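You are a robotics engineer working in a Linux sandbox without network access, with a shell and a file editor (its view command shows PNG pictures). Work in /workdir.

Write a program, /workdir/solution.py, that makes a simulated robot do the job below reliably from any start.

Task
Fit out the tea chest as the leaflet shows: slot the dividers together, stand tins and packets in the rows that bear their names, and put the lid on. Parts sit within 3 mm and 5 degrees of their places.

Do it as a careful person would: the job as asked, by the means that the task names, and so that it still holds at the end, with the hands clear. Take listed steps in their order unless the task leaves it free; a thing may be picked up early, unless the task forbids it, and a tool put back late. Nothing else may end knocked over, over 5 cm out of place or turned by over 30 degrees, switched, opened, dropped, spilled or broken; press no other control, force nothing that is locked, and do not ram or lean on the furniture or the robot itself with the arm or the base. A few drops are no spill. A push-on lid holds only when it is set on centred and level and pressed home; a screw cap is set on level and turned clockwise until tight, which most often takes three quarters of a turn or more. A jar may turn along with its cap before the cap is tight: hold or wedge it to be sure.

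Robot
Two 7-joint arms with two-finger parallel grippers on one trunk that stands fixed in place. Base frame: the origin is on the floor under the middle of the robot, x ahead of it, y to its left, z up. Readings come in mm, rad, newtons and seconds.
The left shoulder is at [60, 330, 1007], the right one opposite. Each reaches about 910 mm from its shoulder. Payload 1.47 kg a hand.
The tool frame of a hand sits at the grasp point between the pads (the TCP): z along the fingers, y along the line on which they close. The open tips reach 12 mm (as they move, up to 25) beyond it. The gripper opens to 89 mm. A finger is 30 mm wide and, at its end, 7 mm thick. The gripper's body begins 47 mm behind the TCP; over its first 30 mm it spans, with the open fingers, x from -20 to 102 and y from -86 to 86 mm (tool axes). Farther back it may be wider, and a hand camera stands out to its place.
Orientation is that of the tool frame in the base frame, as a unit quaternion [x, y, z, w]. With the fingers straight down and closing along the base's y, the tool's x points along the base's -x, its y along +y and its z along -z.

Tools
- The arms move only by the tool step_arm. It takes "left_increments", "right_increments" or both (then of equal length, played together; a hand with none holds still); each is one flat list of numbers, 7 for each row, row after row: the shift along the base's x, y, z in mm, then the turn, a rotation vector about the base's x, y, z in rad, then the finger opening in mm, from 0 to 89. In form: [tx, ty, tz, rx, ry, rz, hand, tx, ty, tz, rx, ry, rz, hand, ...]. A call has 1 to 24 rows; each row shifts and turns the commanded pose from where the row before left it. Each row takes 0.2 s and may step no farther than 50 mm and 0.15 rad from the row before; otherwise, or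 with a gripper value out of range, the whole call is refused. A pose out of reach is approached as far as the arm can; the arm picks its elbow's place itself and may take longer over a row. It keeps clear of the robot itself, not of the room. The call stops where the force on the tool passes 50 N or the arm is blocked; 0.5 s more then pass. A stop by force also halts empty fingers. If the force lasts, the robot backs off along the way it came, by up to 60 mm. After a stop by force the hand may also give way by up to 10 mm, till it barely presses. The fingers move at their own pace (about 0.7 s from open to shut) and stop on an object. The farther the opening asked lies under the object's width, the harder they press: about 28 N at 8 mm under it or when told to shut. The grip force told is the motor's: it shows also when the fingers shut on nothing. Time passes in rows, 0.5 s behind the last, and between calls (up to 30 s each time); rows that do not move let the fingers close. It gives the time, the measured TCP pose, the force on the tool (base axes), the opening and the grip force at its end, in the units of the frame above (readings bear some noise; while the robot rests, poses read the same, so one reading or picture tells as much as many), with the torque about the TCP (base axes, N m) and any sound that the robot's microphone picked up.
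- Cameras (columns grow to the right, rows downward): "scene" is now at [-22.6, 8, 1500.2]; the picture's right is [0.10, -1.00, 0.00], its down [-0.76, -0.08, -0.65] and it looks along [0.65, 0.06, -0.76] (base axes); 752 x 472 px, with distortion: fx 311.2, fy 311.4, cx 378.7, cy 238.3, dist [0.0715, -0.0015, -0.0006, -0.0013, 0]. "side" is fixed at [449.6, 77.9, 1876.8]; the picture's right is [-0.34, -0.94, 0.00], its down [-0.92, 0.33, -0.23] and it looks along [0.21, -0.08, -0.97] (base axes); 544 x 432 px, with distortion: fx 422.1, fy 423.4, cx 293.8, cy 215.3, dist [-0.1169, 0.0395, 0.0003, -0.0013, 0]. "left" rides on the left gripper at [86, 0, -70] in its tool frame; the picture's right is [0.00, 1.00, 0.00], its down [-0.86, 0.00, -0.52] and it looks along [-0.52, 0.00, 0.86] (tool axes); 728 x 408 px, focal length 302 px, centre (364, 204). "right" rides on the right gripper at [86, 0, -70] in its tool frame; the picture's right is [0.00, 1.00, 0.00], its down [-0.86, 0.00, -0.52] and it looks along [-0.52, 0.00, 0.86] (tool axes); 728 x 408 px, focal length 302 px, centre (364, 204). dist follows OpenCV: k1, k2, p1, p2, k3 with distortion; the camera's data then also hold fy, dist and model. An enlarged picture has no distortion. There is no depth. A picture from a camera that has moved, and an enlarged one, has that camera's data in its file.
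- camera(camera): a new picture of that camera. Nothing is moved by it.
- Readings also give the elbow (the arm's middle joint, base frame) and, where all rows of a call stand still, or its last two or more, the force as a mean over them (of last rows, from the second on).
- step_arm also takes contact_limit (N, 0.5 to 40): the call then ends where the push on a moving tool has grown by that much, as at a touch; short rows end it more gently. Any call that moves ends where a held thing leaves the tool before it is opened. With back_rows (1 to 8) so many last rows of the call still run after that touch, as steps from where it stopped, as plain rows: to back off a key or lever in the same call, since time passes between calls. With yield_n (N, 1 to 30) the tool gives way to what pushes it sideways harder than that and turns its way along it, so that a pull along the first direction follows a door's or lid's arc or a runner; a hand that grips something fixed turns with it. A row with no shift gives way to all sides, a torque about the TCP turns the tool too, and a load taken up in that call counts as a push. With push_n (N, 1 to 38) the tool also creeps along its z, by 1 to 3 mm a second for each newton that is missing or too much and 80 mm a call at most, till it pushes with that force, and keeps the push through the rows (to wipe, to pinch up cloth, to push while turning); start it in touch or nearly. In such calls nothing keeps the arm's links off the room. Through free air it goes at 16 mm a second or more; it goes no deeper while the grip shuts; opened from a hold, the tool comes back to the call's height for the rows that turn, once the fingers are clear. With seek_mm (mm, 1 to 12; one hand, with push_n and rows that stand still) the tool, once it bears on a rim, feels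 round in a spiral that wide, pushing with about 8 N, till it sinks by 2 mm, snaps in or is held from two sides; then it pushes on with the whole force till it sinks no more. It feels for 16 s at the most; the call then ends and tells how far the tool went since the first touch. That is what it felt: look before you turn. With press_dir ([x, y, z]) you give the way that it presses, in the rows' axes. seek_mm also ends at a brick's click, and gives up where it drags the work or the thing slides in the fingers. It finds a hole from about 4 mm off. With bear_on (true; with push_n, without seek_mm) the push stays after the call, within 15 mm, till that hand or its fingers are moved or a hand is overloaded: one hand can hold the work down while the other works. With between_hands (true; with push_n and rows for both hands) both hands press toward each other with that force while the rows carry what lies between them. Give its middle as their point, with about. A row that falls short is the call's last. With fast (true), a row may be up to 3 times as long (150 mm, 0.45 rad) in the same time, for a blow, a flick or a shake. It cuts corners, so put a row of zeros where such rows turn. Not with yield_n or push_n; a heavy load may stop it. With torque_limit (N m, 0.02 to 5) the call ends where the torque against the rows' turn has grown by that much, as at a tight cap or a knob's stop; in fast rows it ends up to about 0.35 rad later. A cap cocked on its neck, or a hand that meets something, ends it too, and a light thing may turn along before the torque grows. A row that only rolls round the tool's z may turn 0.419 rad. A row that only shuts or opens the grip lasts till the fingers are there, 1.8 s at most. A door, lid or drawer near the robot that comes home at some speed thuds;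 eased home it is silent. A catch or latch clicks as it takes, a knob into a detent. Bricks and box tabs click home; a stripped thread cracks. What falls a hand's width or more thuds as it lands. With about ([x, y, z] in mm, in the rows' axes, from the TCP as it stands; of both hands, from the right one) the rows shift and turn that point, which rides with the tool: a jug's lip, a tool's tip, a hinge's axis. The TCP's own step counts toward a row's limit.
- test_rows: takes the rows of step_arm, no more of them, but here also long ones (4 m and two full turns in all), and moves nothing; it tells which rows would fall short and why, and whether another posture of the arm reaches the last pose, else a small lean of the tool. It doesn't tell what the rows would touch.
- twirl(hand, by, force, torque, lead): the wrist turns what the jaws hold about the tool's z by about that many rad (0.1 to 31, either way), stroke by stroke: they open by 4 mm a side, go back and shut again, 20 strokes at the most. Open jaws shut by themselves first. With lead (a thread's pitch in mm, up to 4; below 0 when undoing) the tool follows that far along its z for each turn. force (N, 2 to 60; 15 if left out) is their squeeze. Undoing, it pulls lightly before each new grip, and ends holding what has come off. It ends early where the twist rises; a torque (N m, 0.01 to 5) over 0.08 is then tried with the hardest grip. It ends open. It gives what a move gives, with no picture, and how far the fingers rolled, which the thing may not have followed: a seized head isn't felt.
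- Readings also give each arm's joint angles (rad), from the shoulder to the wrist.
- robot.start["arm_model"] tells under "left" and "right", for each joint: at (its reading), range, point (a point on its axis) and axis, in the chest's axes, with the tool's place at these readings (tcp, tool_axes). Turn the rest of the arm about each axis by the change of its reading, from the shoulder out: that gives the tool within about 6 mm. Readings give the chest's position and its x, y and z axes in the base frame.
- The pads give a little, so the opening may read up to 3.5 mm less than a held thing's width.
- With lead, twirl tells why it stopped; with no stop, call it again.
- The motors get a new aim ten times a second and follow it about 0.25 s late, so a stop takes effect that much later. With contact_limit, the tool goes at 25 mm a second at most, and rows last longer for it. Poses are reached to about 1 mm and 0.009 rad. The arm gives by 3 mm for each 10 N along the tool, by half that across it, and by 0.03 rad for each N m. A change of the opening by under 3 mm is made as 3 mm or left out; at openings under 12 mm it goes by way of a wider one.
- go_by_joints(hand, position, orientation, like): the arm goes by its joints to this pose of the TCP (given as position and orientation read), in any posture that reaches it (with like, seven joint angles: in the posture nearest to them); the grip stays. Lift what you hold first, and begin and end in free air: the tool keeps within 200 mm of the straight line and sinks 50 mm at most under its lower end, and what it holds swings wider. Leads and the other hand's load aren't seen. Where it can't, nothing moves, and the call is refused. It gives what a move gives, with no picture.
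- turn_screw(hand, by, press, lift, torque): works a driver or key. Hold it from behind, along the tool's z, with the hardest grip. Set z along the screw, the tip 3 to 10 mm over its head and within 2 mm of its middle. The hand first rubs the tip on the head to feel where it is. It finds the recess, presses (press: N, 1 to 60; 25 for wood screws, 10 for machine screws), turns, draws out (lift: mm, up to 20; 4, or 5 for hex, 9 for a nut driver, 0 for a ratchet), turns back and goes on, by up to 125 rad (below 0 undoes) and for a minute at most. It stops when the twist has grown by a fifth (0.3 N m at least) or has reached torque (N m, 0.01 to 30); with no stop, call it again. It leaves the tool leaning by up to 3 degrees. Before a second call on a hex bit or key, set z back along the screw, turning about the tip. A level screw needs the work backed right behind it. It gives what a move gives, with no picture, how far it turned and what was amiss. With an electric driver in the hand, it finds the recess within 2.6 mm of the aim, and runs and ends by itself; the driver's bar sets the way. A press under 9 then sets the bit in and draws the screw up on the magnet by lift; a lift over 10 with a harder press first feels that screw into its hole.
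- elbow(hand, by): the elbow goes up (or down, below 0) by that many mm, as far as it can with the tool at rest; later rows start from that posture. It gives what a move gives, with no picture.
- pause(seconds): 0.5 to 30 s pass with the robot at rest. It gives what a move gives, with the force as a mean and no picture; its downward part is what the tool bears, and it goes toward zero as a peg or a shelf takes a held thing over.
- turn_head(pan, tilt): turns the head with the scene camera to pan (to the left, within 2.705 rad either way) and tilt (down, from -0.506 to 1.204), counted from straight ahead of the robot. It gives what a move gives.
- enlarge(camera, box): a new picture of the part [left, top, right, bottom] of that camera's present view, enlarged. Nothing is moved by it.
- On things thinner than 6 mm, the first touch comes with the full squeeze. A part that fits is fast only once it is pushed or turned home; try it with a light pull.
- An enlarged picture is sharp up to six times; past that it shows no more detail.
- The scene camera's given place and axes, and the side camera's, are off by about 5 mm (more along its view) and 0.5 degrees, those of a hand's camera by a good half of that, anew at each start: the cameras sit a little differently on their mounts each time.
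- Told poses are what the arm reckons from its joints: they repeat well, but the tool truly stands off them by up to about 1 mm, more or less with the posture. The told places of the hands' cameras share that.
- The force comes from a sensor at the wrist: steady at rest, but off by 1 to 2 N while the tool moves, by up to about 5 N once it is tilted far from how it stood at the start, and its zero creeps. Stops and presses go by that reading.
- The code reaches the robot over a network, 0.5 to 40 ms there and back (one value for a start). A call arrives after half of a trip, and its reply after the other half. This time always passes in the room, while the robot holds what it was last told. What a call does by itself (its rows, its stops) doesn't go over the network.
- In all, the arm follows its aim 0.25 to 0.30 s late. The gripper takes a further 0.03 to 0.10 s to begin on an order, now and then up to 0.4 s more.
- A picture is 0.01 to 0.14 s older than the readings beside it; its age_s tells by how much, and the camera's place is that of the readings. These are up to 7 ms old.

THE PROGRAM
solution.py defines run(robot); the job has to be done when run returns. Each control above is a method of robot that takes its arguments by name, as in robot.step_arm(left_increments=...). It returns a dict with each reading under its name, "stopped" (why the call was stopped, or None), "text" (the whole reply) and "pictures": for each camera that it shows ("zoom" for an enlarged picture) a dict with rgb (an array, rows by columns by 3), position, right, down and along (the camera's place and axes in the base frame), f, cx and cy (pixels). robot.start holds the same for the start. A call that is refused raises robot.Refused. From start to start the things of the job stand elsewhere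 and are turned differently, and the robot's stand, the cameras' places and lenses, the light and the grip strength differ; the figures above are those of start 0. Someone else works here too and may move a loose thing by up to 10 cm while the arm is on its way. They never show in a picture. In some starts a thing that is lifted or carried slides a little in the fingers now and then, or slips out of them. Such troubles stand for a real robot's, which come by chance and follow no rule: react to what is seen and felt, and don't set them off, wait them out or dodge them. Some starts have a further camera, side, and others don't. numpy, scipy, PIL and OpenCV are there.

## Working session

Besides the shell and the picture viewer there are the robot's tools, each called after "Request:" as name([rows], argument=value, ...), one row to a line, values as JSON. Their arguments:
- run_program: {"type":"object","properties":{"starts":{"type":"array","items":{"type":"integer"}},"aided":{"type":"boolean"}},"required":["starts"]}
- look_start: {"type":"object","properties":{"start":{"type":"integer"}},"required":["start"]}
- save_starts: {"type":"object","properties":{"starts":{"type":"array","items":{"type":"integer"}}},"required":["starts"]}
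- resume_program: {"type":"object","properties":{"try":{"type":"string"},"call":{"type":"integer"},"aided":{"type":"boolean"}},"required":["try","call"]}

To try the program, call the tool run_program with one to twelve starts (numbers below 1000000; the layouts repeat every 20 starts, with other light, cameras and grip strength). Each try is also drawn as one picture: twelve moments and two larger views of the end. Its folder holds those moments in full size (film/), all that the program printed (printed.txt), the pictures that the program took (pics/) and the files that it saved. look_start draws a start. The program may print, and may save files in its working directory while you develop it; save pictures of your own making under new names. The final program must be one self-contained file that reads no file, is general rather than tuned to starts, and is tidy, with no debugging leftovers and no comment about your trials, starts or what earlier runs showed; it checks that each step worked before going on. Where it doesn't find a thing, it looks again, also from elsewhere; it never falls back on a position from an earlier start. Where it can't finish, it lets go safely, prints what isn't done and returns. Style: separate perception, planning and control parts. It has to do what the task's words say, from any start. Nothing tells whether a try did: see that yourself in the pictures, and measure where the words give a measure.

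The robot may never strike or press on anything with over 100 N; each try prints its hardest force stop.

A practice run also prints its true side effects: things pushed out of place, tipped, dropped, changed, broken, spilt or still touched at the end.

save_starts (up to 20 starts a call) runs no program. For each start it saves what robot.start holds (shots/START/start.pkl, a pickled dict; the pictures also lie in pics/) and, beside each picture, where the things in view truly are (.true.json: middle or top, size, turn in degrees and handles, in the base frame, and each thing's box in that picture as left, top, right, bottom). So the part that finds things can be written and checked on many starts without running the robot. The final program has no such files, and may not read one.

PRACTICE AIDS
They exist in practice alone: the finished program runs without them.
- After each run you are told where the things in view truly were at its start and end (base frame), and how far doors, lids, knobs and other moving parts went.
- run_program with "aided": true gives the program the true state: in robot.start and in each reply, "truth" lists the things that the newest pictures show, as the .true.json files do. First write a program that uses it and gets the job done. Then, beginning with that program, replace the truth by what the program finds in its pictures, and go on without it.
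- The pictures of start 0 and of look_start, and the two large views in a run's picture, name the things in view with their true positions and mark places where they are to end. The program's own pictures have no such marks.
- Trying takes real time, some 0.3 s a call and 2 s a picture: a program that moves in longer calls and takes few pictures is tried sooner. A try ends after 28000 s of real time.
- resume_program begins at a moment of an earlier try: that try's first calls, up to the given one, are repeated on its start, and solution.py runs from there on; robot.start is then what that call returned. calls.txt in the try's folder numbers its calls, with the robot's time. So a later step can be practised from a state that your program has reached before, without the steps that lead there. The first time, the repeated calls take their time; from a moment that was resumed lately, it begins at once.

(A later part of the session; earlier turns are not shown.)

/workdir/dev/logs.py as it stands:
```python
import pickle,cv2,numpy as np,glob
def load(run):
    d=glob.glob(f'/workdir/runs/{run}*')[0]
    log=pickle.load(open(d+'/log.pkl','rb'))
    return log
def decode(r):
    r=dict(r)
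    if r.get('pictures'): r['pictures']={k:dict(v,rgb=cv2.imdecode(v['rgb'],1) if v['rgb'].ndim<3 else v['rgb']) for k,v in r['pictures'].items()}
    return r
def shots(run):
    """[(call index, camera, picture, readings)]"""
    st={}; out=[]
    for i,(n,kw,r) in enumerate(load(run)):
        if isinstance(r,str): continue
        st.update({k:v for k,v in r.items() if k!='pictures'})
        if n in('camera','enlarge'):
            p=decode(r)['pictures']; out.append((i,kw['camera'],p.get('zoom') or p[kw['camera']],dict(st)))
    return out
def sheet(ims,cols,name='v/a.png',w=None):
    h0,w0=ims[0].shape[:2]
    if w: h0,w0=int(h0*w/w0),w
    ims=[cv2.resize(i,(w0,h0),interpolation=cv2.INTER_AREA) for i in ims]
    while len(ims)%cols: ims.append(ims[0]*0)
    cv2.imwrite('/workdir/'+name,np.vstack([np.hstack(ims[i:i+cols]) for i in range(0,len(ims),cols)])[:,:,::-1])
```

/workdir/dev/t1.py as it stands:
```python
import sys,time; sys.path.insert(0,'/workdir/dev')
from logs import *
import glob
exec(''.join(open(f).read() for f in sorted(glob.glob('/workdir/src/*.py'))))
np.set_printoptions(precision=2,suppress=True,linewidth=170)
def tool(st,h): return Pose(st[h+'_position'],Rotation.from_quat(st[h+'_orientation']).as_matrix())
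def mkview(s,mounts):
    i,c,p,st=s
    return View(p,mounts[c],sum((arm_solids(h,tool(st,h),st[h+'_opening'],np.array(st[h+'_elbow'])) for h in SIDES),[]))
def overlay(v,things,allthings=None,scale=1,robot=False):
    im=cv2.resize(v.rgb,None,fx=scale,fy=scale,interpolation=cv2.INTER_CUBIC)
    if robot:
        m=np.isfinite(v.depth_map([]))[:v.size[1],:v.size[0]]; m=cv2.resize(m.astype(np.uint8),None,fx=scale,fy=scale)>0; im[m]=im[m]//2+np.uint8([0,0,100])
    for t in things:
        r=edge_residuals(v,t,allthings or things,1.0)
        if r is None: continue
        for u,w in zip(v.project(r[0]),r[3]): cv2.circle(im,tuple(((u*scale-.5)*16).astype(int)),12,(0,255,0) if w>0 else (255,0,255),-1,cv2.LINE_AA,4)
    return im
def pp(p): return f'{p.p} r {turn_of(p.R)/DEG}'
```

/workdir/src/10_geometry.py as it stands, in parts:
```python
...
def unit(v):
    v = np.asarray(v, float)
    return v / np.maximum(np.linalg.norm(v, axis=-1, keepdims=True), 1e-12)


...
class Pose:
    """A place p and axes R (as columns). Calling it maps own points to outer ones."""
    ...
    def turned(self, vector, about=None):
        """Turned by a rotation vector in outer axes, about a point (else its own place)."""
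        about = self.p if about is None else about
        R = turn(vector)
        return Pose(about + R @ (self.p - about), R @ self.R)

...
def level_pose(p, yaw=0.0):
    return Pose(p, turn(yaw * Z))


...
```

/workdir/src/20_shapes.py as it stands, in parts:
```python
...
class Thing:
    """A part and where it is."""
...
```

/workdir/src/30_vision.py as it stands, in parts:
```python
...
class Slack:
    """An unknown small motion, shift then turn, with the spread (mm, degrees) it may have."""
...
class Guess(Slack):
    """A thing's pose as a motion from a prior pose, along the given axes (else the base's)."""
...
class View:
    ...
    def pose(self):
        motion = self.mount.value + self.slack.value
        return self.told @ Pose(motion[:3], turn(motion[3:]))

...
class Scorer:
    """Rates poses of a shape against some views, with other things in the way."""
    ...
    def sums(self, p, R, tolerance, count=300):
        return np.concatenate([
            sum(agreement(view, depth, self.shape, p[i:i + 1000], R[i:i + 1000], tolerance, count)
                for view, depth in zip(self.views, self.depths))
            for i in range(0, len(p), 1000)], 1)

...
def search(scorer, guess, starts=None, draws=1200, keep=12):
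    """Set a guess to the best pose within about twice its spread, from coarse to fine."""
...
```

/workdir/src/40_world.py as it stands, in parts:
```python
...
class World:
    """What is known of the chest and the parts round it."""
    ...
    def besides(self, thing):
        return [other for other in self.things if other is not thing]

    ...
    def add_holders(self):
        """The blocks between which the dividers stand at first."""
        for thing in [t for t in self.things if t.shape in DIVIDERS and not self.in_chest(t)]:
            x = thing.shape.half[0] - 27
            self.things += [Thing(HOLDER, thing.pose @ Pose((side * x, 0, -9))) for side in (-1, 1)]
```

View /workdir/v/a.png

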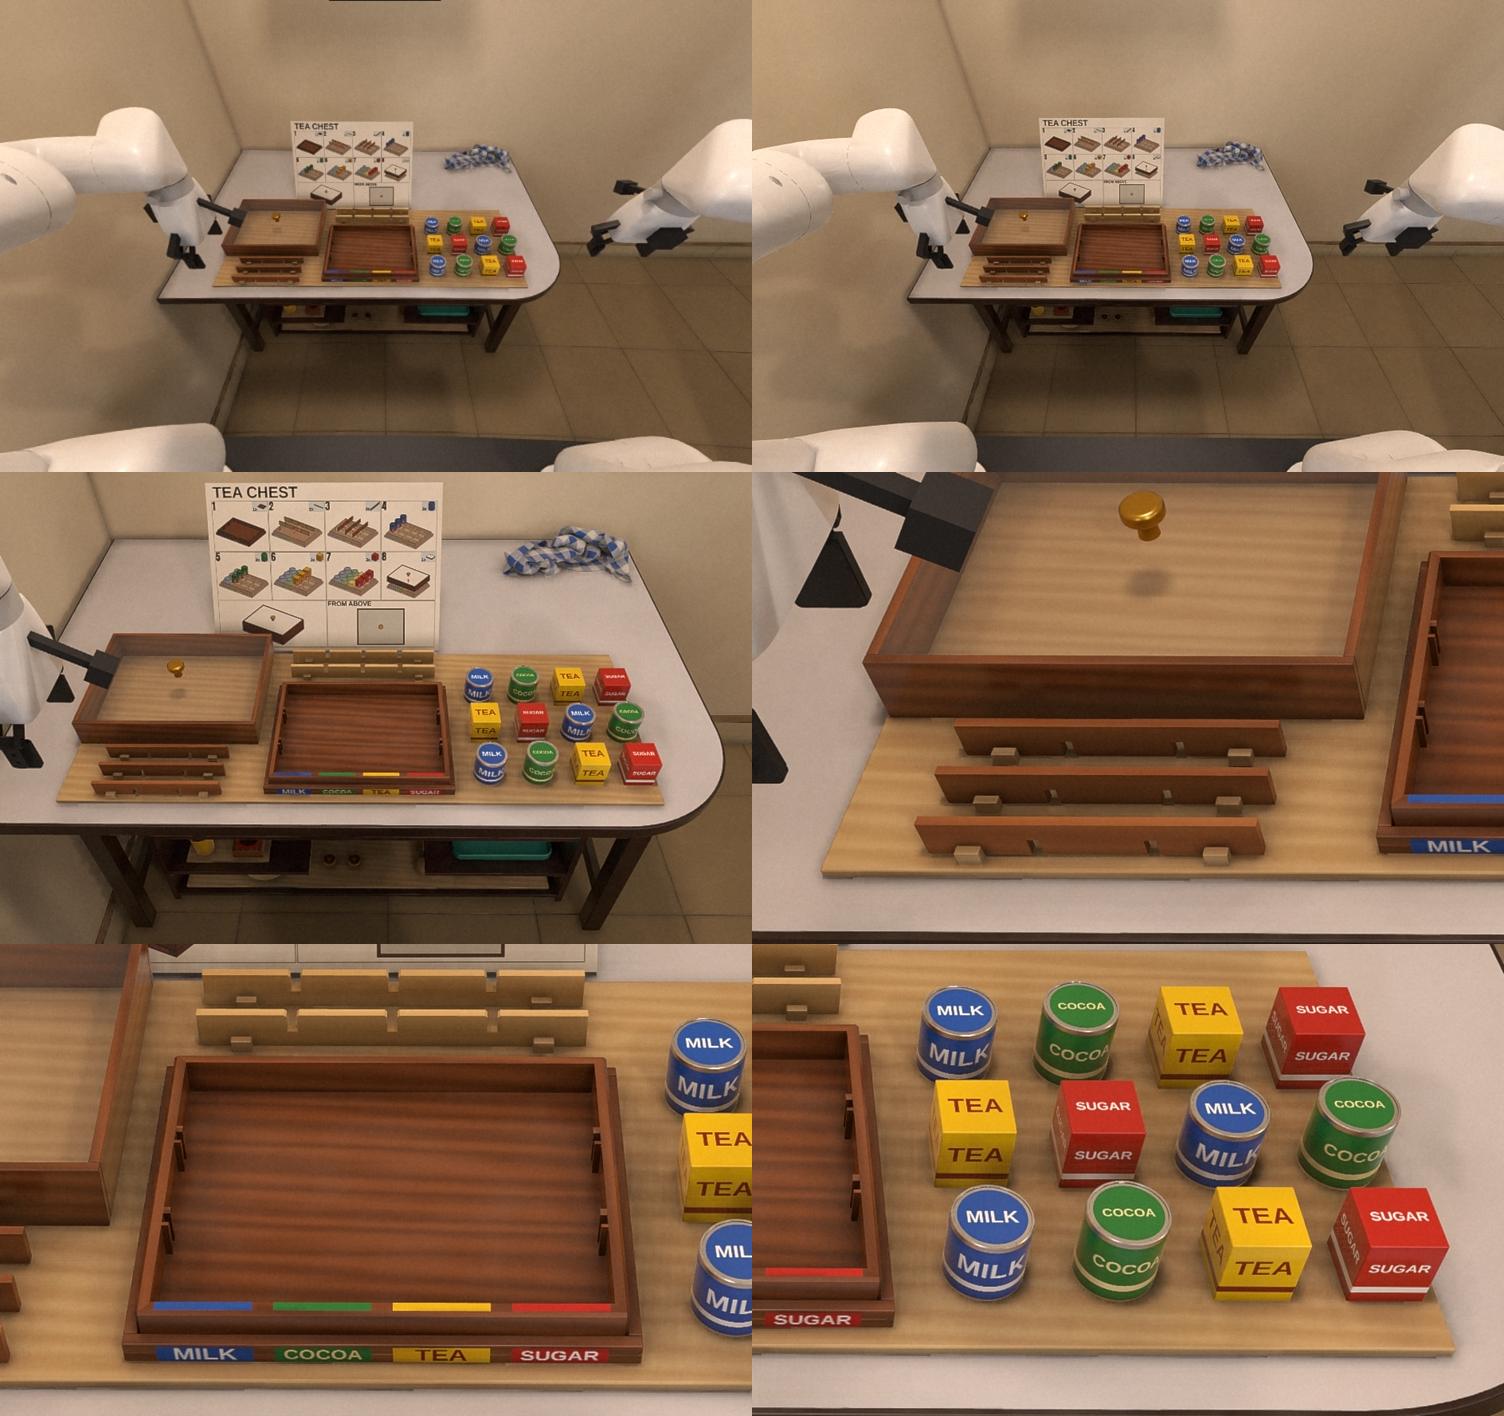

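```bash
cd /workdir && sed -n 120,200p runs/006_start21/notes.txt; cat dev/reach.py; cat dev/t2.py; python3 - <<'E'
import sys; sys.path.insert(0,'dev')
from logs import *
log=load('006')
for n,kw,r in log[1:8]:
    print(n,kw, repr(r['text'][:900]))
E
python3 - <<'E'
import pickle
for i in range(20):
    s=pickle.load(open(f'/workdir/shots/{i}/start.pkl','rb'))
    print(i,s['left_position'],s['left_joint angles'],s['right_position'],s['right_joint angles'],s['head pan, tilt'], list(s['pictures']))
E
```

```text
     M [-6.  1.  1.]
4 [ 0.3  0.4 -9.9] F [ 0.5 -0.2  0.5] op 6.1 ([702.0, 40.0, 780.0], -90.0, 3) [558.0, 345.0, 742.0]
     M [-6. -2.  7.]
5 [ -0.5   0.6 -12.2] F [ 0.7  0.3 -0.2] op 6.1 ([702.0, 40.0, 778.0], -90.0, 3) [558.0, 345.0, 742.0]
     M [0. 3. 3.]
6 [ -0.3   0.3 -13.7] F [ 0.5 -0.1 -0.2] op 6.1 ([702.0, 40.0, 776.0], -90.0, 3) [558.0, 345.0, 742.0]
     M [0. 0. 3.]
7 [ -0.3   0.6 -15.9] F [ 0.3 -0.3  0. ] op 6.1 ([702.0, 40.0, 774.0], -90.0, 3) [558.0, 345.0, 742.0]
     M [4. 1. 1.]
side1 [ -0.1   1.4 -15.9] F [ 0.4 -0.1  0. ] op 6.1 ([702.0, 41.0, 774.0], -90.0, 3) [558.0, 345.0, 742.0]
side1 [ -0.2   2.7 -16.2] F [-0.1 -0.1  0. ] op 6.1 ([702.0, 42.0, 774.0], -90.0, 3) [558.0, 345.0, 742.0]
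side1 [  0.    3.6 -16.1] F [ 0.  -0.3 -0.3] op 6.1 ([702.0, 43.0, 774.0], -90.0, 3) [558.0, 345.0, 742.0]
side1 [ -0.2   4.6 -16. ] F [-0.2 -0.3 -0.3] op 6.1 ([702.0, 44.0, 774.0], -90.0, 3) [558.0, 345.0, 742.0]
side-1 [ -0.3   3.2 -15.8] F [-0.1 -0.2 -0.3] op 6.1 ([702.0, 43.0, 774.0], -90.0, 3) [558.0, 345.0, 742.0]
side-1 [  0.    2.1 -16.1] F [ 0.2 -0.1 -0.1] op 6.1 ([702.0, 42.0, 774.0], -90.0, 3) [558.0, 345.0, 742.0]
side-1 [  0.1   0.9 -16.2] F [0.1 0.  0. ] op 6.1 ([702.0, 41.0, 774.0], -90.0, 3) [558.0, 345.0, 742.0]
side-1 [  0.    0.1 -16.5] F [ 0.  -0.1 -0.2] op 6.1 ([702.0, 40.0, 773.0], -90.0, 3) [558.0, 345.0, 742.0]
side-1 [  0.   -1.  -16.6] F [ 0.   0.  -0.2] op 6.1 ([702.0, 39.0, 773.0], -90.0, 3) [558.0, 345.0, 742.0]
side-1 [  0.2  -1.6 -15.7] F [ 0.1  0.5 -0.2] op 6.1 ([702.0, 38.0, 774.0], -90.0, 3) [558.0, 345.0, 742.0]
side-1 [  0.4  -1.6 -15.7] F [-0.1  2.1  0.3] op 6.1 ([702.0, 38.0, 774.0], -90.0, 3) [558.0, 345.0, 742.0]
side-1 [  0.6  -1.7 -15.5] F [-0.4  3.7  0.7] op 6.1 ([703.0, 38.0, 774.0], -90.0, 3) [558.0, 345.0, 742.0]
side1 [  0.   -1.7 -15.5] F [0.5 2.1 0.1] op 6.1 ([702.0, 38.0, 774.0], -90.0, 3) [558.0, 345.0, 742.0]
side1 [  0.2  -1.5 -16.1] F [0.1 1.8 1. ] op 6.1 ([702.0, 38.0, 774.0], -90.0, 3) [558.0, 345.0, 742.0]
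side1 [ -0.1  -1.1 -16.2] F [ 0.1 -0.1  0.1] op 6.1 ([702.0, 39.0, 774.0], -90.0, 3) [558.0, 345.0, 742.0]
side1 [  0.2   0.4 -16.5] F [ 0.3 -0.2 -0.1] op 6.1 ([702.0, 40.0, 773.0], -90.0, 3) [558.0, 345.0, 742.0]
8 [  0.    0.3 -17.5] F [ 0.2 -0.1 -0.3] op 6.1 ([702.0, 40.0, 772.0], -90.0, 3) [558.0, 345.0, 742.0]
     M [-1.  4.  0.]
9 [  0.2   0.4 -20.1] F [ 0.   0.1 -0.4] op 6.1 ([702.0, 40.0, 770.0], -90.0, 3) [558.0, 345.0, 742.0]
     M [-3.  0.  2.]
10 [ -0.3   0.1 -21.7] F [ 1.8 -2.1  1.4] op 6.1 ([702.0, 40.0, 768.0], -90.0, 3) [558.0, 345.0, 742.0]
     M [ 6. -2.  0.]
11 [ -0.3  -0.5 -23.7] F [ 0.9 -2.3  1.7] op 6.1 ([702.0, 40.0, 766.0], -90.0, 4) [558.0, 345.0, 742.0]
     M [6. 3. 1.]
12 [ -0.2  -0.2 -25.2] F [ 1.3 -2.7  1.8] op 6.1 ([702.0, 40.0, 765.0], -90.0, 5) [558.0, 345.0, 742.0]
     M [10.  5.  0.]
13 [ -0.5  -0.6 -27.5] F [ 1.2 -2.7  1.9] op 6.1 ([702.0, 40.0, 763.0], -90.0, 6) [558.0, 345.0, 742.0]
     M [9. 3. 0.]
14 [ -0.4  -0.6 -27.6] F [-0.3 -1.8  4.3] op 6.1 ([702.0, 40.0, 762.0], -90.0, 6) [558.0, 345.0, 742.0]
     M [7. 6. 1.]
15 [ -0.2  -0.7 -27.7] F [-1.3 -1.1  6.8] op 6.1 ([702.0, 39.0, 762.0], -90.0, 6) [558.0, 345.0, 742.0]
     M [ 2. 12.  1.]
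import numpy as np
from scipy.spatial.transform import Rotation as Rot
S=np.array([60,330,1007.])
def span(p,R,S=S):
    z=R.as_matrix()[:,2]; d=p-S; a=d@z
    return np.hypot(a-246.8,np.linalg.norm(d-a*z)-76)
def rolled(theta,lean,yaw=0):
    R0=Rot.from_matrix(np.array([[0,-1,0],[-1,0,0],[0,0,-1.]]).T)
    return Rot.from_euler('z',yaw,degrees=True)*Rot.from_euler('y',-theta,degrees=True)*Rot.from_euler('x',-lean,degrees=True)*R0
if __name__=='__main__':
  for x in(819,859):
    for y in(40,73,106,138):
        out=[]
        for lean in(0,15,30,45):
            for th in np.arange(0,80,.5):
                R=rolled(th,lean); p=np.array([x,y,749.])-20*R.as_matrix()[:,2]
                if span(p,R)<643: break
            out.append(th)
        print(x,y,out)
  print(rolled(20,20).as_matrix().round(2))
exec(open('/workdir/dev/t1.py').read())
S=shots('006')
mounts={'scene':Slack(6,.6),'left':Slack(3,.35),'right':Slack(3,.35)}
V={k:mkview(S[k],mounts) for k in(2,3,4,5,6,7,8,9,10,11,12,13,14,15,16,17,18)}
chest=Thing(CHEST,Pose([664,47,735]))
cal=[V[k] for k in(4,11,12,14,15)]
for v in cal:
    t0=time.time(); t=Thing(CHEST,chest.pose); sc=Scorer([v],CHEST,[]); g=Guess(t,10,(0,0,1.5)); search(sc,g); a=sc.of(t.pose); fit([v],[g],[t]); print(pp(t.pose),a,sc.of(t.pose),time.time()-t0)
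    v.move_to(chest.pose@t.pose.inverse()@v.pose); v.slack.sigma=Slack(.35,.03).sigma
g=Guess(chest,20,(0,0,3)); t0=time.time(); fit(cal,[g],[chest],list(mounts.values()),(1.5,1.5,1.2,1,.8,.6,.6)); print(pp(chest.pose),time.time()-t0)
for k,m in mounts.items(): print(k,m.value[:3],m.value[3:]*1e3)
for v in cal: print(v.slack.value[:3],v.slack.value[3:]*1e3)
things=[chest,Thing(LID,Pose([769,352,728]))]+[Thing(LONG,level_pose([x,40,742],np.pi/2)) for x in(819,859)]+[Thing(SHORT,level_pose([x,345,742],np.pi/2)) for x in(558,594,630)]
for x,row in((769,(0,1,2,3)),(684,(2,3,0,1)),(599,(0,1,2,3))):
    for y,k in zip((-160,-236,-312,-388),row): things.append(Thing(GOODS[k],Pose([x,y,728+GOODS[k].half[2]])))
for t in things[1:]:
    o=[u for u in things if u is not t]; p0=t.pose; out=''
    for vs in([V[2]],[V[3],V[4],V[5]],[V[k] for k in (6,7,9,11,13,14,16,17)]):
        t.pose=p0; g=Guess(t,(3,3,0),(0,0,0 if t.shape.is_round else 2)); fit(vs,[g],things); out+=f' | {g.value[:2]} {g.value[5]/DEG:.2f} q {Scorer(vs,t.shape,o).of(t.pose):.2f}'
    t.pose=p0; print(t.shape.name[:5],len(t.shape.points),out)
sheet([overlay(V[k],things,robot=True) for k in(3,4,5,7,8,14)],2)
pickle.dump(({k:m.value for k,m in mounts.items()},chest.pose.p),open('/workdir/dev/cal006.pkl','wb'))
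go_by_joints {'hand': 'left', 'position': [np.float64(450.0), np.float64(380.0), np.float64(1000.0)], 'orientation': [np.float64(0.7071067811865475), np.float64(-0.7071067811865475), np.float64(0.0), np.float64(0.0)], 'like': [0, -0.4, 0, 2.3, 0, 0.7, -1.5]} 'time_s: 2.0\nleft_position: [450.0, 380.5, 999.6]\nleft_orientation: [0.709, -0.705, -0.001, 0.001]\nleft_wrist_force: [0.1, 0.1, 0.5]\nleft_moment: [-0.01, 0.02, 0.01]\nleft_opening: 89.0\nleft_grasp_force: 0.2\nleft_joint angles: [-0.094, -0.274, -0.03, 2.231, -0.01, 1.189, -1.686]\nleft_elbow: [31.2, 329.0, 1303.0]\nright_position: [323.7, -632.0, 1036.4]\nright_orientation: [0.0, 1.0, -0.001, 0.0]\nright_wrist_force: [-0.1, 0.1, 0.2]\nright_moment: [0.0, -0.02, 0.0]\nright_opening: 89.0\nright_grasp_force: 0.0\nright_joint angles: [-0.995, -0.267, 0.126, 2.117, 0.035, 1.29, 2.258]\nright_elbow: [50.9, -304.1, 1302.8]\nchest position: [-0.2, -0.0, 1006.8]\nchest axes: [[1.0, 0.0001, 0.0], [-0.0001, 1.0, 0.0], [0.0, 0.0, 1.0]]\nhead pan, tilt: [0.024, 0.824]'
go_by_joints {'hand': 'right', 'position': [np.float64(450.0), np.float64(-480.0), np.float64(1000.0)], 'orientation': [np.float64(0.9961946980917454), np.float64(0.0), np.float64(0.08715574274765815), np.float64(0.0)], 'like': [0.4, -0.4, 0, 2.3, 0, 0.7, 0.3]} 'time_s: 5.5\nleft_position: [450.2, 380.0, 999.7]\nleft_orientation: [0.708, -0.706, -0.001, 0.0]\nleft_wrist_force: [0.2, -0.1, 0.3]\nleft_moment: [0.0, 0.04, 0.01]\nleft_opening: 89.0\nleft_grasp_force: 0.1\nleft_joint angles: [-0.093, -0.274, -0.03, 2.229, -0.01, 1.189, -1.686]\nleft_elbow: [31.2, 329.0, 1303.0]\nright_position: [449.5, -480.3, 1000.4]\nright_orientation: [0.996, 0.001, 0.087, 0.0]\nright_wrist_force: [0.2, -0.3, 0.0]\nright_moment: [0.03, 0.04, 0.0]\nright_opening: 89.0\nright_grasp_force: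 0.0\nright_joint angles: [0.15, -0.363, -0.496, 2.309, -0.134, 0.991, -0.269]\nright_elbow: [4.0, -364.0, 1297.0]\nchest position: [-0.2, -0.0, 1006.8]\nchest axes: [[1.0, 0.0, 0.0], [0.0, 1.0, 0.0], [0.0, 0.0, 1.0]]\nhead pan, tilt: [0.024, 0.824]'
turn_head {'pan': 0.0, 'tilt': 0.8} 'time_s: 6.6\nleft_position: [450.2, 380.1, 999.7]\nleft_orientation: [0.708, -0.706, -0.001, 0.0]\nleft_wrist_force: [0.3, -0.1, 0.4]\nleft_moment: [0.01, 0.05, 0.0]\nleft_opening: 89.0\nleft_grasp_force: 0.1\nleft_joint angles: [-0.094, -0.274, -0.03, 2.229, -0.01, 1.189, -1.686]\nleft_elbow: [31.2, 329.0, 1303.0]\nright_position: [449.6, -480.4, 1000.4]\nright_orientation: [0.996, 0.0, 0.087, 0.0]\nright_wrist_force: [0.2, -0.2, 0.1]\nright_moment: [0.03, 0.04, 0.0]\nright_opening: 89.0\nright_grasp_force: 0.1\nright_joint angles: [0.15, -0.363, -0.496, 2.309, -0.134, 0.991, -0.267]\nright_elbow: [4.0, -364.0, 1297.0]\nchest position: [-0.2, -0.0, 1006.8]\nchest axes: [[1.0, 0.0, 0.0], [0.0, 1.0, 0.0], [0.0, 0.0, 1.0]]\nhead pan, tilt: [0.0, 0.798]'
camera {'camera': 'scene'} 'taken'
enlarge {'camera': 'scene', 'box': [0, 0, 752, 472]} '1.04 times; it has an f, cx and cy of its own'
enlarge {'camera': 'scene', 'box': [185, 116, 572, 359]} '1.96 times; it has an f, cx and cy of its own'
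enlarge {'camera': 'scene', 'box': [201, 209, 343, 299]} '5.26 times; it has an f, cx and cy of its own'
0 [474.4, 130.2, 1054.4] [0.501, -0.066, -0.051, 1.866, -0.003, 1.344, -2.69] [398.6, -235.7, 1064.7] [1.326, -0.672, -0.757, 2.155, -0.445, 1.515, -2.426] [0.099, 0.862] ['scene', 'right', 'left', 'side']
1 [494.3, 202.3, 985.1] [1.857, -0.539, -1.346, 2.033, -0.548, 1.286, -2.424] [453.4, -277.6, 998.0] [1.576, -0.815, -1.098, 2.171, -0.71, 1.457, -2.396] [-0.007, 0.843] ['scene', 'right', 'left', 'side']
2 [434.2, 160.6, 1026.1] [0.691, -0.237, -0.241, 2.112, -0.059, 1.258, -2.667] [391.0, -248.3, 1078.2] [1.314, -0.717, -0.733, 2.14, -0.457, 1.574, -2.423] [0.016, 0.831] ['scene', 'right', 'left', 'side']
3 [435.8, 155.7, 1003.5] [0.689, -0.213, -0.236, 2.155, -0.052, 1.194, -2.663] [400.3, -231.8, 1040.7] [1.337, -0.672, -0.789, 2.215, -0.463, 1.452, -2.412] [0.031, 0.817] ['scene', 'right', 'left', 'side']
4 [433.3, 162.4, 998.8] [0.684, -0.229, -0.241, 2.182, -0.059, 1.183, -2.672] [395.5, -241.5, 1057.6] [1.312, -0.698, -0.756, 2.187, -0.459, 1.508, -2.423] [0.079, 0.838] ['scene', 'right', 'left', 'side']
5 [444.9, 128.0, 1057.7] [0.716, -0.157, -0.213, 1.946, -0.033, 1.349, -2.63] [323.2, -632.0, 1017.6] [-0.347, -0.291, -0.45, 2.162, -0.133, 1.244, 2.403] [0.054, 0.86] ['scene', 'right', 'left', 'side']
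6 [494.0, 203.3, 996.9] [1.831, -0.515, -1.319, 2.014, -0.517, 1.306, -2.447] [455.6, -268.2, 983.6] [1.319, -0.497, -1.005, 2.225, -0.442, 1.232, -2.611] [-0.033, 0.682] ['scene', 'right', 'left', 'side']
7 [384.4, 76.2, 1071.2] [0.695, -0.229, -0.028, 1.983, -0.007, 1.388, -2.471] [556.8, -300.0, 980.3] [1.922, -0.681, -1.532, 1.857, -0.696, 1.374, -2.578] [0.065, 0.848] ['scene', 'right', 'left', 'side']
8 [454.0, 90.7, 999.4] [0.482, -0.049, 0.063, 2.004, 0.003, 1.187, -2.599] [408.8, -217.5, 1077.9] [1.389, -0.609, -0.785, 2.075, -0.417, 1.529, -2.419] [0.11, 0.864] ['scene', 'right', 'left', 'side']
9 [496.5, 196.5, 982.3] [1.881, -0.511, -1.374, 2.028, -0.527, 1.269, -2.433] [427.3, -245.8, 1077.8] [1.642, -0.813, -0.934, 2.019, -0.627, 1.662, -2.313] [-0.017, 0.826] ['scene', 'right', 'left', 'side']
10 [438.5, 147.0, 988.3] [1.408, -0.286, -0.876, 2.162, -0.237, 1.176, -2.496] [388.9, -251.1, 1049.3] [1.292, -0.74, -0.75, 2.231, -0.482, 1.506, -2.421] [-0.019, 0.82] ['scene', 'right', 'left', 'side']
11 [450.7, 105.6, 1054.1] [0.49, -0.099, 0.03, 1.901, 0.002, 1.34, -2.621] [322.8, -632.3, 1073.4] [-0.997, -0.267, 0.122, 2.011, 0.033, 1.398, 2.257] [0.065, 0.848] ['scene', 'right', 'left', 'side']
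12 [375.3, 111.2, 1070.4] [1.059, -0.351, -0.375, 2.07, -0.127, 1.401, -2.416] [533.5, -314.2, 982.1] [1.716, -0.456, -1.489, 1.972, -0.482, 1.244, -2.74] [-0.042, 0.843] ['scene', 'right', 'left', 'side']
13 [443.7, 131.6, 986.1] [0.7, -0.14, -0.213, 2.135, -0.033, 1.143, -2.639] [494.7, -314.3, 976.6] [1.464, -0.489, -1.25, 2.119, -0.49, 1.229, -2.712] [0.014, 0.824] ['scene', 'right', 'left', 'side']
14 [436.7, 155.3, 1058.4] [0.7, -0.225, -0.236, 2.009, -0.054, 1.351, -2.658] [567.3, -283.1, 1012.3] [2.018, -0.677, -1.541, 1.735, -0.679, 1.464, -2.567] [0.106, 0.7] ['scene', 'right', 'left', 'side']
15 [445.6, 124.4, 985.2] [0.703, -0.122, -0.204, 2.119, -0.026, 1.141, -2.63] [402.1, -229.1, 1050.3] [1.344, -0.656, -0.784, 2.18, -0.449, 1.473, -2.416] [0.103, 0.836] ['scene', 'right', 'left', 'side']
16 [431.4, 167.6, 1047.4] [0.693, -0.26, -0.248, 2.07, -0.065, 1.323, -2.672] [322.8, -632.3, 1045.6] [-0.995, -0.269, 0.124, 2.091, 0.033, 1.318, 2.257] [0.056, 0.826] ['scene', 'right', 'left', 'side']
17 [448.8, 113.5, 1006.3] [0.557, -0.105, -0.047, 2.044, -0.005, 1.203, -2.628] [322.9, -632.4, 1043.6] [-0.995, -0.269, 0.124, 2.098, 0.035, 1.309, 2.257] [-0.014, 0.831] ['scene', 'right', 'left', 'side']
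18 [383.4, 80.3, 1070.6] [0.695, -0.239, -0.031, 1.995, -0.007, 1.386, -2.478] [441.8, -262.7, 1077.9] [1.571, -0.742, -0.96, 1.995, -0.588, 1.62, -2.416] [0.023, 0.827] ['scene', 'right', 'left', 'side']
19 [451.9, 98.8, 996.2] [0.52, -0.066, 0.012, 2.03, 0.002, 1.178, -2.609] [503.9, -264.1, 993.6] [1.389, -0.23, -1.154, 2.054, -0.229, 1.19, -2.808] [-0.044, 0.845] ['scene', 'right', 'left', 'side']
```

```bash
cd /workdir && cat > dev/t5.py <<'E'
exec(open('/workdir/dev/t1.py').read())
S=shots('006')
mounts={'scene':Slack(6,.6),'left':Slack(3,.35),'right':Slack(3,.35)}
mv,cp=pickle.load(open('/workdir/dev/cal006.pkl','rb'))
for k in mv: mounts[k].value=mv[k]
V={k:mkview(S[k],mounts) for k in(2,3,4,5,6,7,9,16,17,18)}
chest=Thing(CHEST,Pose(cp)); W=World(chest)
W.things+=[Thing(LID,Pose([769,352,728]))]+[Thing(LONG,level_pose([x,40,742],np.pi/2)) for x in(819,859)]+[Thing(SHORT,level_pose([x,345,742],np.pi/2)) for x in(558,594,630)]
for x,row in((769,(0,1,2,3)),(684,(2,3,0,1)),(599,(0,1,2,3))):
    for y,k in zip((-160,-236,-312,-388),row): W.things.append(Thing(GOODS[k],Pose([x,y,728+GOODS[k].half[2]])))
W.add_holders()
def parts(vs,t):
    e,n,c,m=Scorer(vs,t.shape,W.besides(t)).sums(t.pose.p[None],t.pose.R[None],1.0,900)[:,0]
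    return f'{e/max(n,1):.2f}/{c/max(m,1):.2f}({n/min(900,len(t.shape.points)):.2f})'
T=[V[3],V[4],V[5]]
def test(vs,t):
    p0=t.pose; out=[]
    for d,rot in(((0,0,0),0),((9,3,0),0),((-14,0,0),0),((0,18,0),0),((0,0,0),1)):
        t.pose=p0+d
        if rot: t.pose=t.pose.turned(np.pi/2*unit([1,.4,0]) if t.shape in GOODS else 0.3*Z)
        g=Guess(t,(1,1,.3),(0,0,1)); search(Scorer(vs,t.shape,W.besides(t)),g,draws=300); fit(vs,[g],W.things); out.append(parts(vs,t))
    t.pose=p0; print(t.shape.name[:5],p0.p[:2].round(),*out)
for t in W.things[:15]: test(T,t)
print('hand')
test([V[7]],W.things[16]); test([V[9]],W.things[18]); 
for k in(16,17,18): test([V[k]],W.things[2])
E
python3 dev/t5.py
```

```text
chest [669.  40.] 0.73/0.00(1.31) 0.40/0.00(1.31) 0.37/0.00(1.32) 0.44/0.00(1.30) 0.09/0.00(1.35)
lid [769. 352.] 0.72/0.00(0.72) 0.36/0.00(0.70) 0.27/0.00(0.70) 0.43/0.00(0.69) 0.04/0.00(0.62)
long  [819.  40.] 0.82/1.00(1.04) 0.38/1.00(1.05) 0.08/1.00(0.92) 0.49/1.00(1.04) 0.11/0.99(0.93)
long  [859.  40.] 0.70/1.00(0.86) 0.58/0.88(0.85) 0.07/1.00(0.91) 0.39/0.95(0.86) 0.19/0.85(0.75)
short [558. 345.] 0.73/0.97(0.68) 0.24/0.73(0.69) 0.32/0.53(0.69) 0.48/0.99(0.64) 0.11/0.68(0.73)
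short [594. 345.] 0.76/0.99(0.73) 0.33/0.70(0.73) 0.08/0.66(0.51) 0.47/0.99(0.64) 0.09/0.75(0.65)
short [630. 345.] 0.74/1.00(0.74) 0.25/0.99(0.75) 0.06/0.72(0.52) 0.49/0.99(0.64) 0.11/0.90(0.60)
milk  [ 769. -160.] 0.83/0.76(0.82) 0.40/0.56(0.85) 0.18/0.36(0.65) 0.04/0.32(0.86) 0.18/0.34(0.69)
cocoa [ 769. -236.] 0.83/0.83(0.42) 0.31/0.67(0.43) 0.16/0.56(0.33) 0.03/0.43(0.42) 0.08/0.53(0.38)
tea p [ 769. -312.] 0.75/0.68(0.61) 0.30/0.59(0.65) 0.34/0.56(0.51) 0.23/0.32(0.55) 0.06/0.68(0.62)
sugar [ 769. -388.] 0.83/0.61(0.58) 0.33/0.45(0.62) 0.37/0.45(0.52) 0.23/0.43(0.54) 0.05/0.57(0.60)
tea p [ 684. -160.] 0.69/0.63(1.09) 0.37/0.58(1.16) 0.27/0.64(0.88) 0.20/0.39(1.25) 0.06/0.63(1.11)
sugar [ 684. -236.] 0.82/0.57(0.61) 0.33/0.52(0.65) 0.35/0.38(0.50) 0.20/0.33(0.63) 0.03/0.55(0.60)
milk  [ 684. -312.] 0.82/0.74(0.43) 0.27/0.55(0.44) 0.12/0.44(0.35) 0.05/0.31(0.43) 0.16/0.40(0.38)
cocoa [ 684. -388.] 0.80/0.92(0.44) 0.35/0.72(0.45) 0.08/0.61(0.37) 0.06/0.51(0.42) 0.16/0.61(0.37)
hand
cocoa [ 599. -236.] 0.85/0.70(0.40) 0.30/0.58(0.41) 0.21/0.45(0.42) 0.03/0.36(0.39) 0.25/0.47(0.42)
sugar [ 599. -388.] 0.89/0.33(0.45) 0.28/0.33(0.45) 0.31/0.44(0.45) 0.37/0.22(0.42) 0.23/0.55(0.45)
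long  [819.  40.] 0.70/1.00(0.71) 0.33/1.00(0.64) 0.19/1.00(0.72) 0.45/1.00(0.74) 0.14/1.00(0.69)
long  [819.  40.] 0.76/1.00(0.66) 0.37/1.00(0.62) 0.24/1.00(0.63) 0.50/1.00(0.66) 0.17/1.00(0.56)
long  [819.  40.] 0.78/1.00(0.53) 0.32/1.00(0.47) 0.32/1.00(0.43) 0.53/1.00(0.48) 0.16/1.00(0.49)
```

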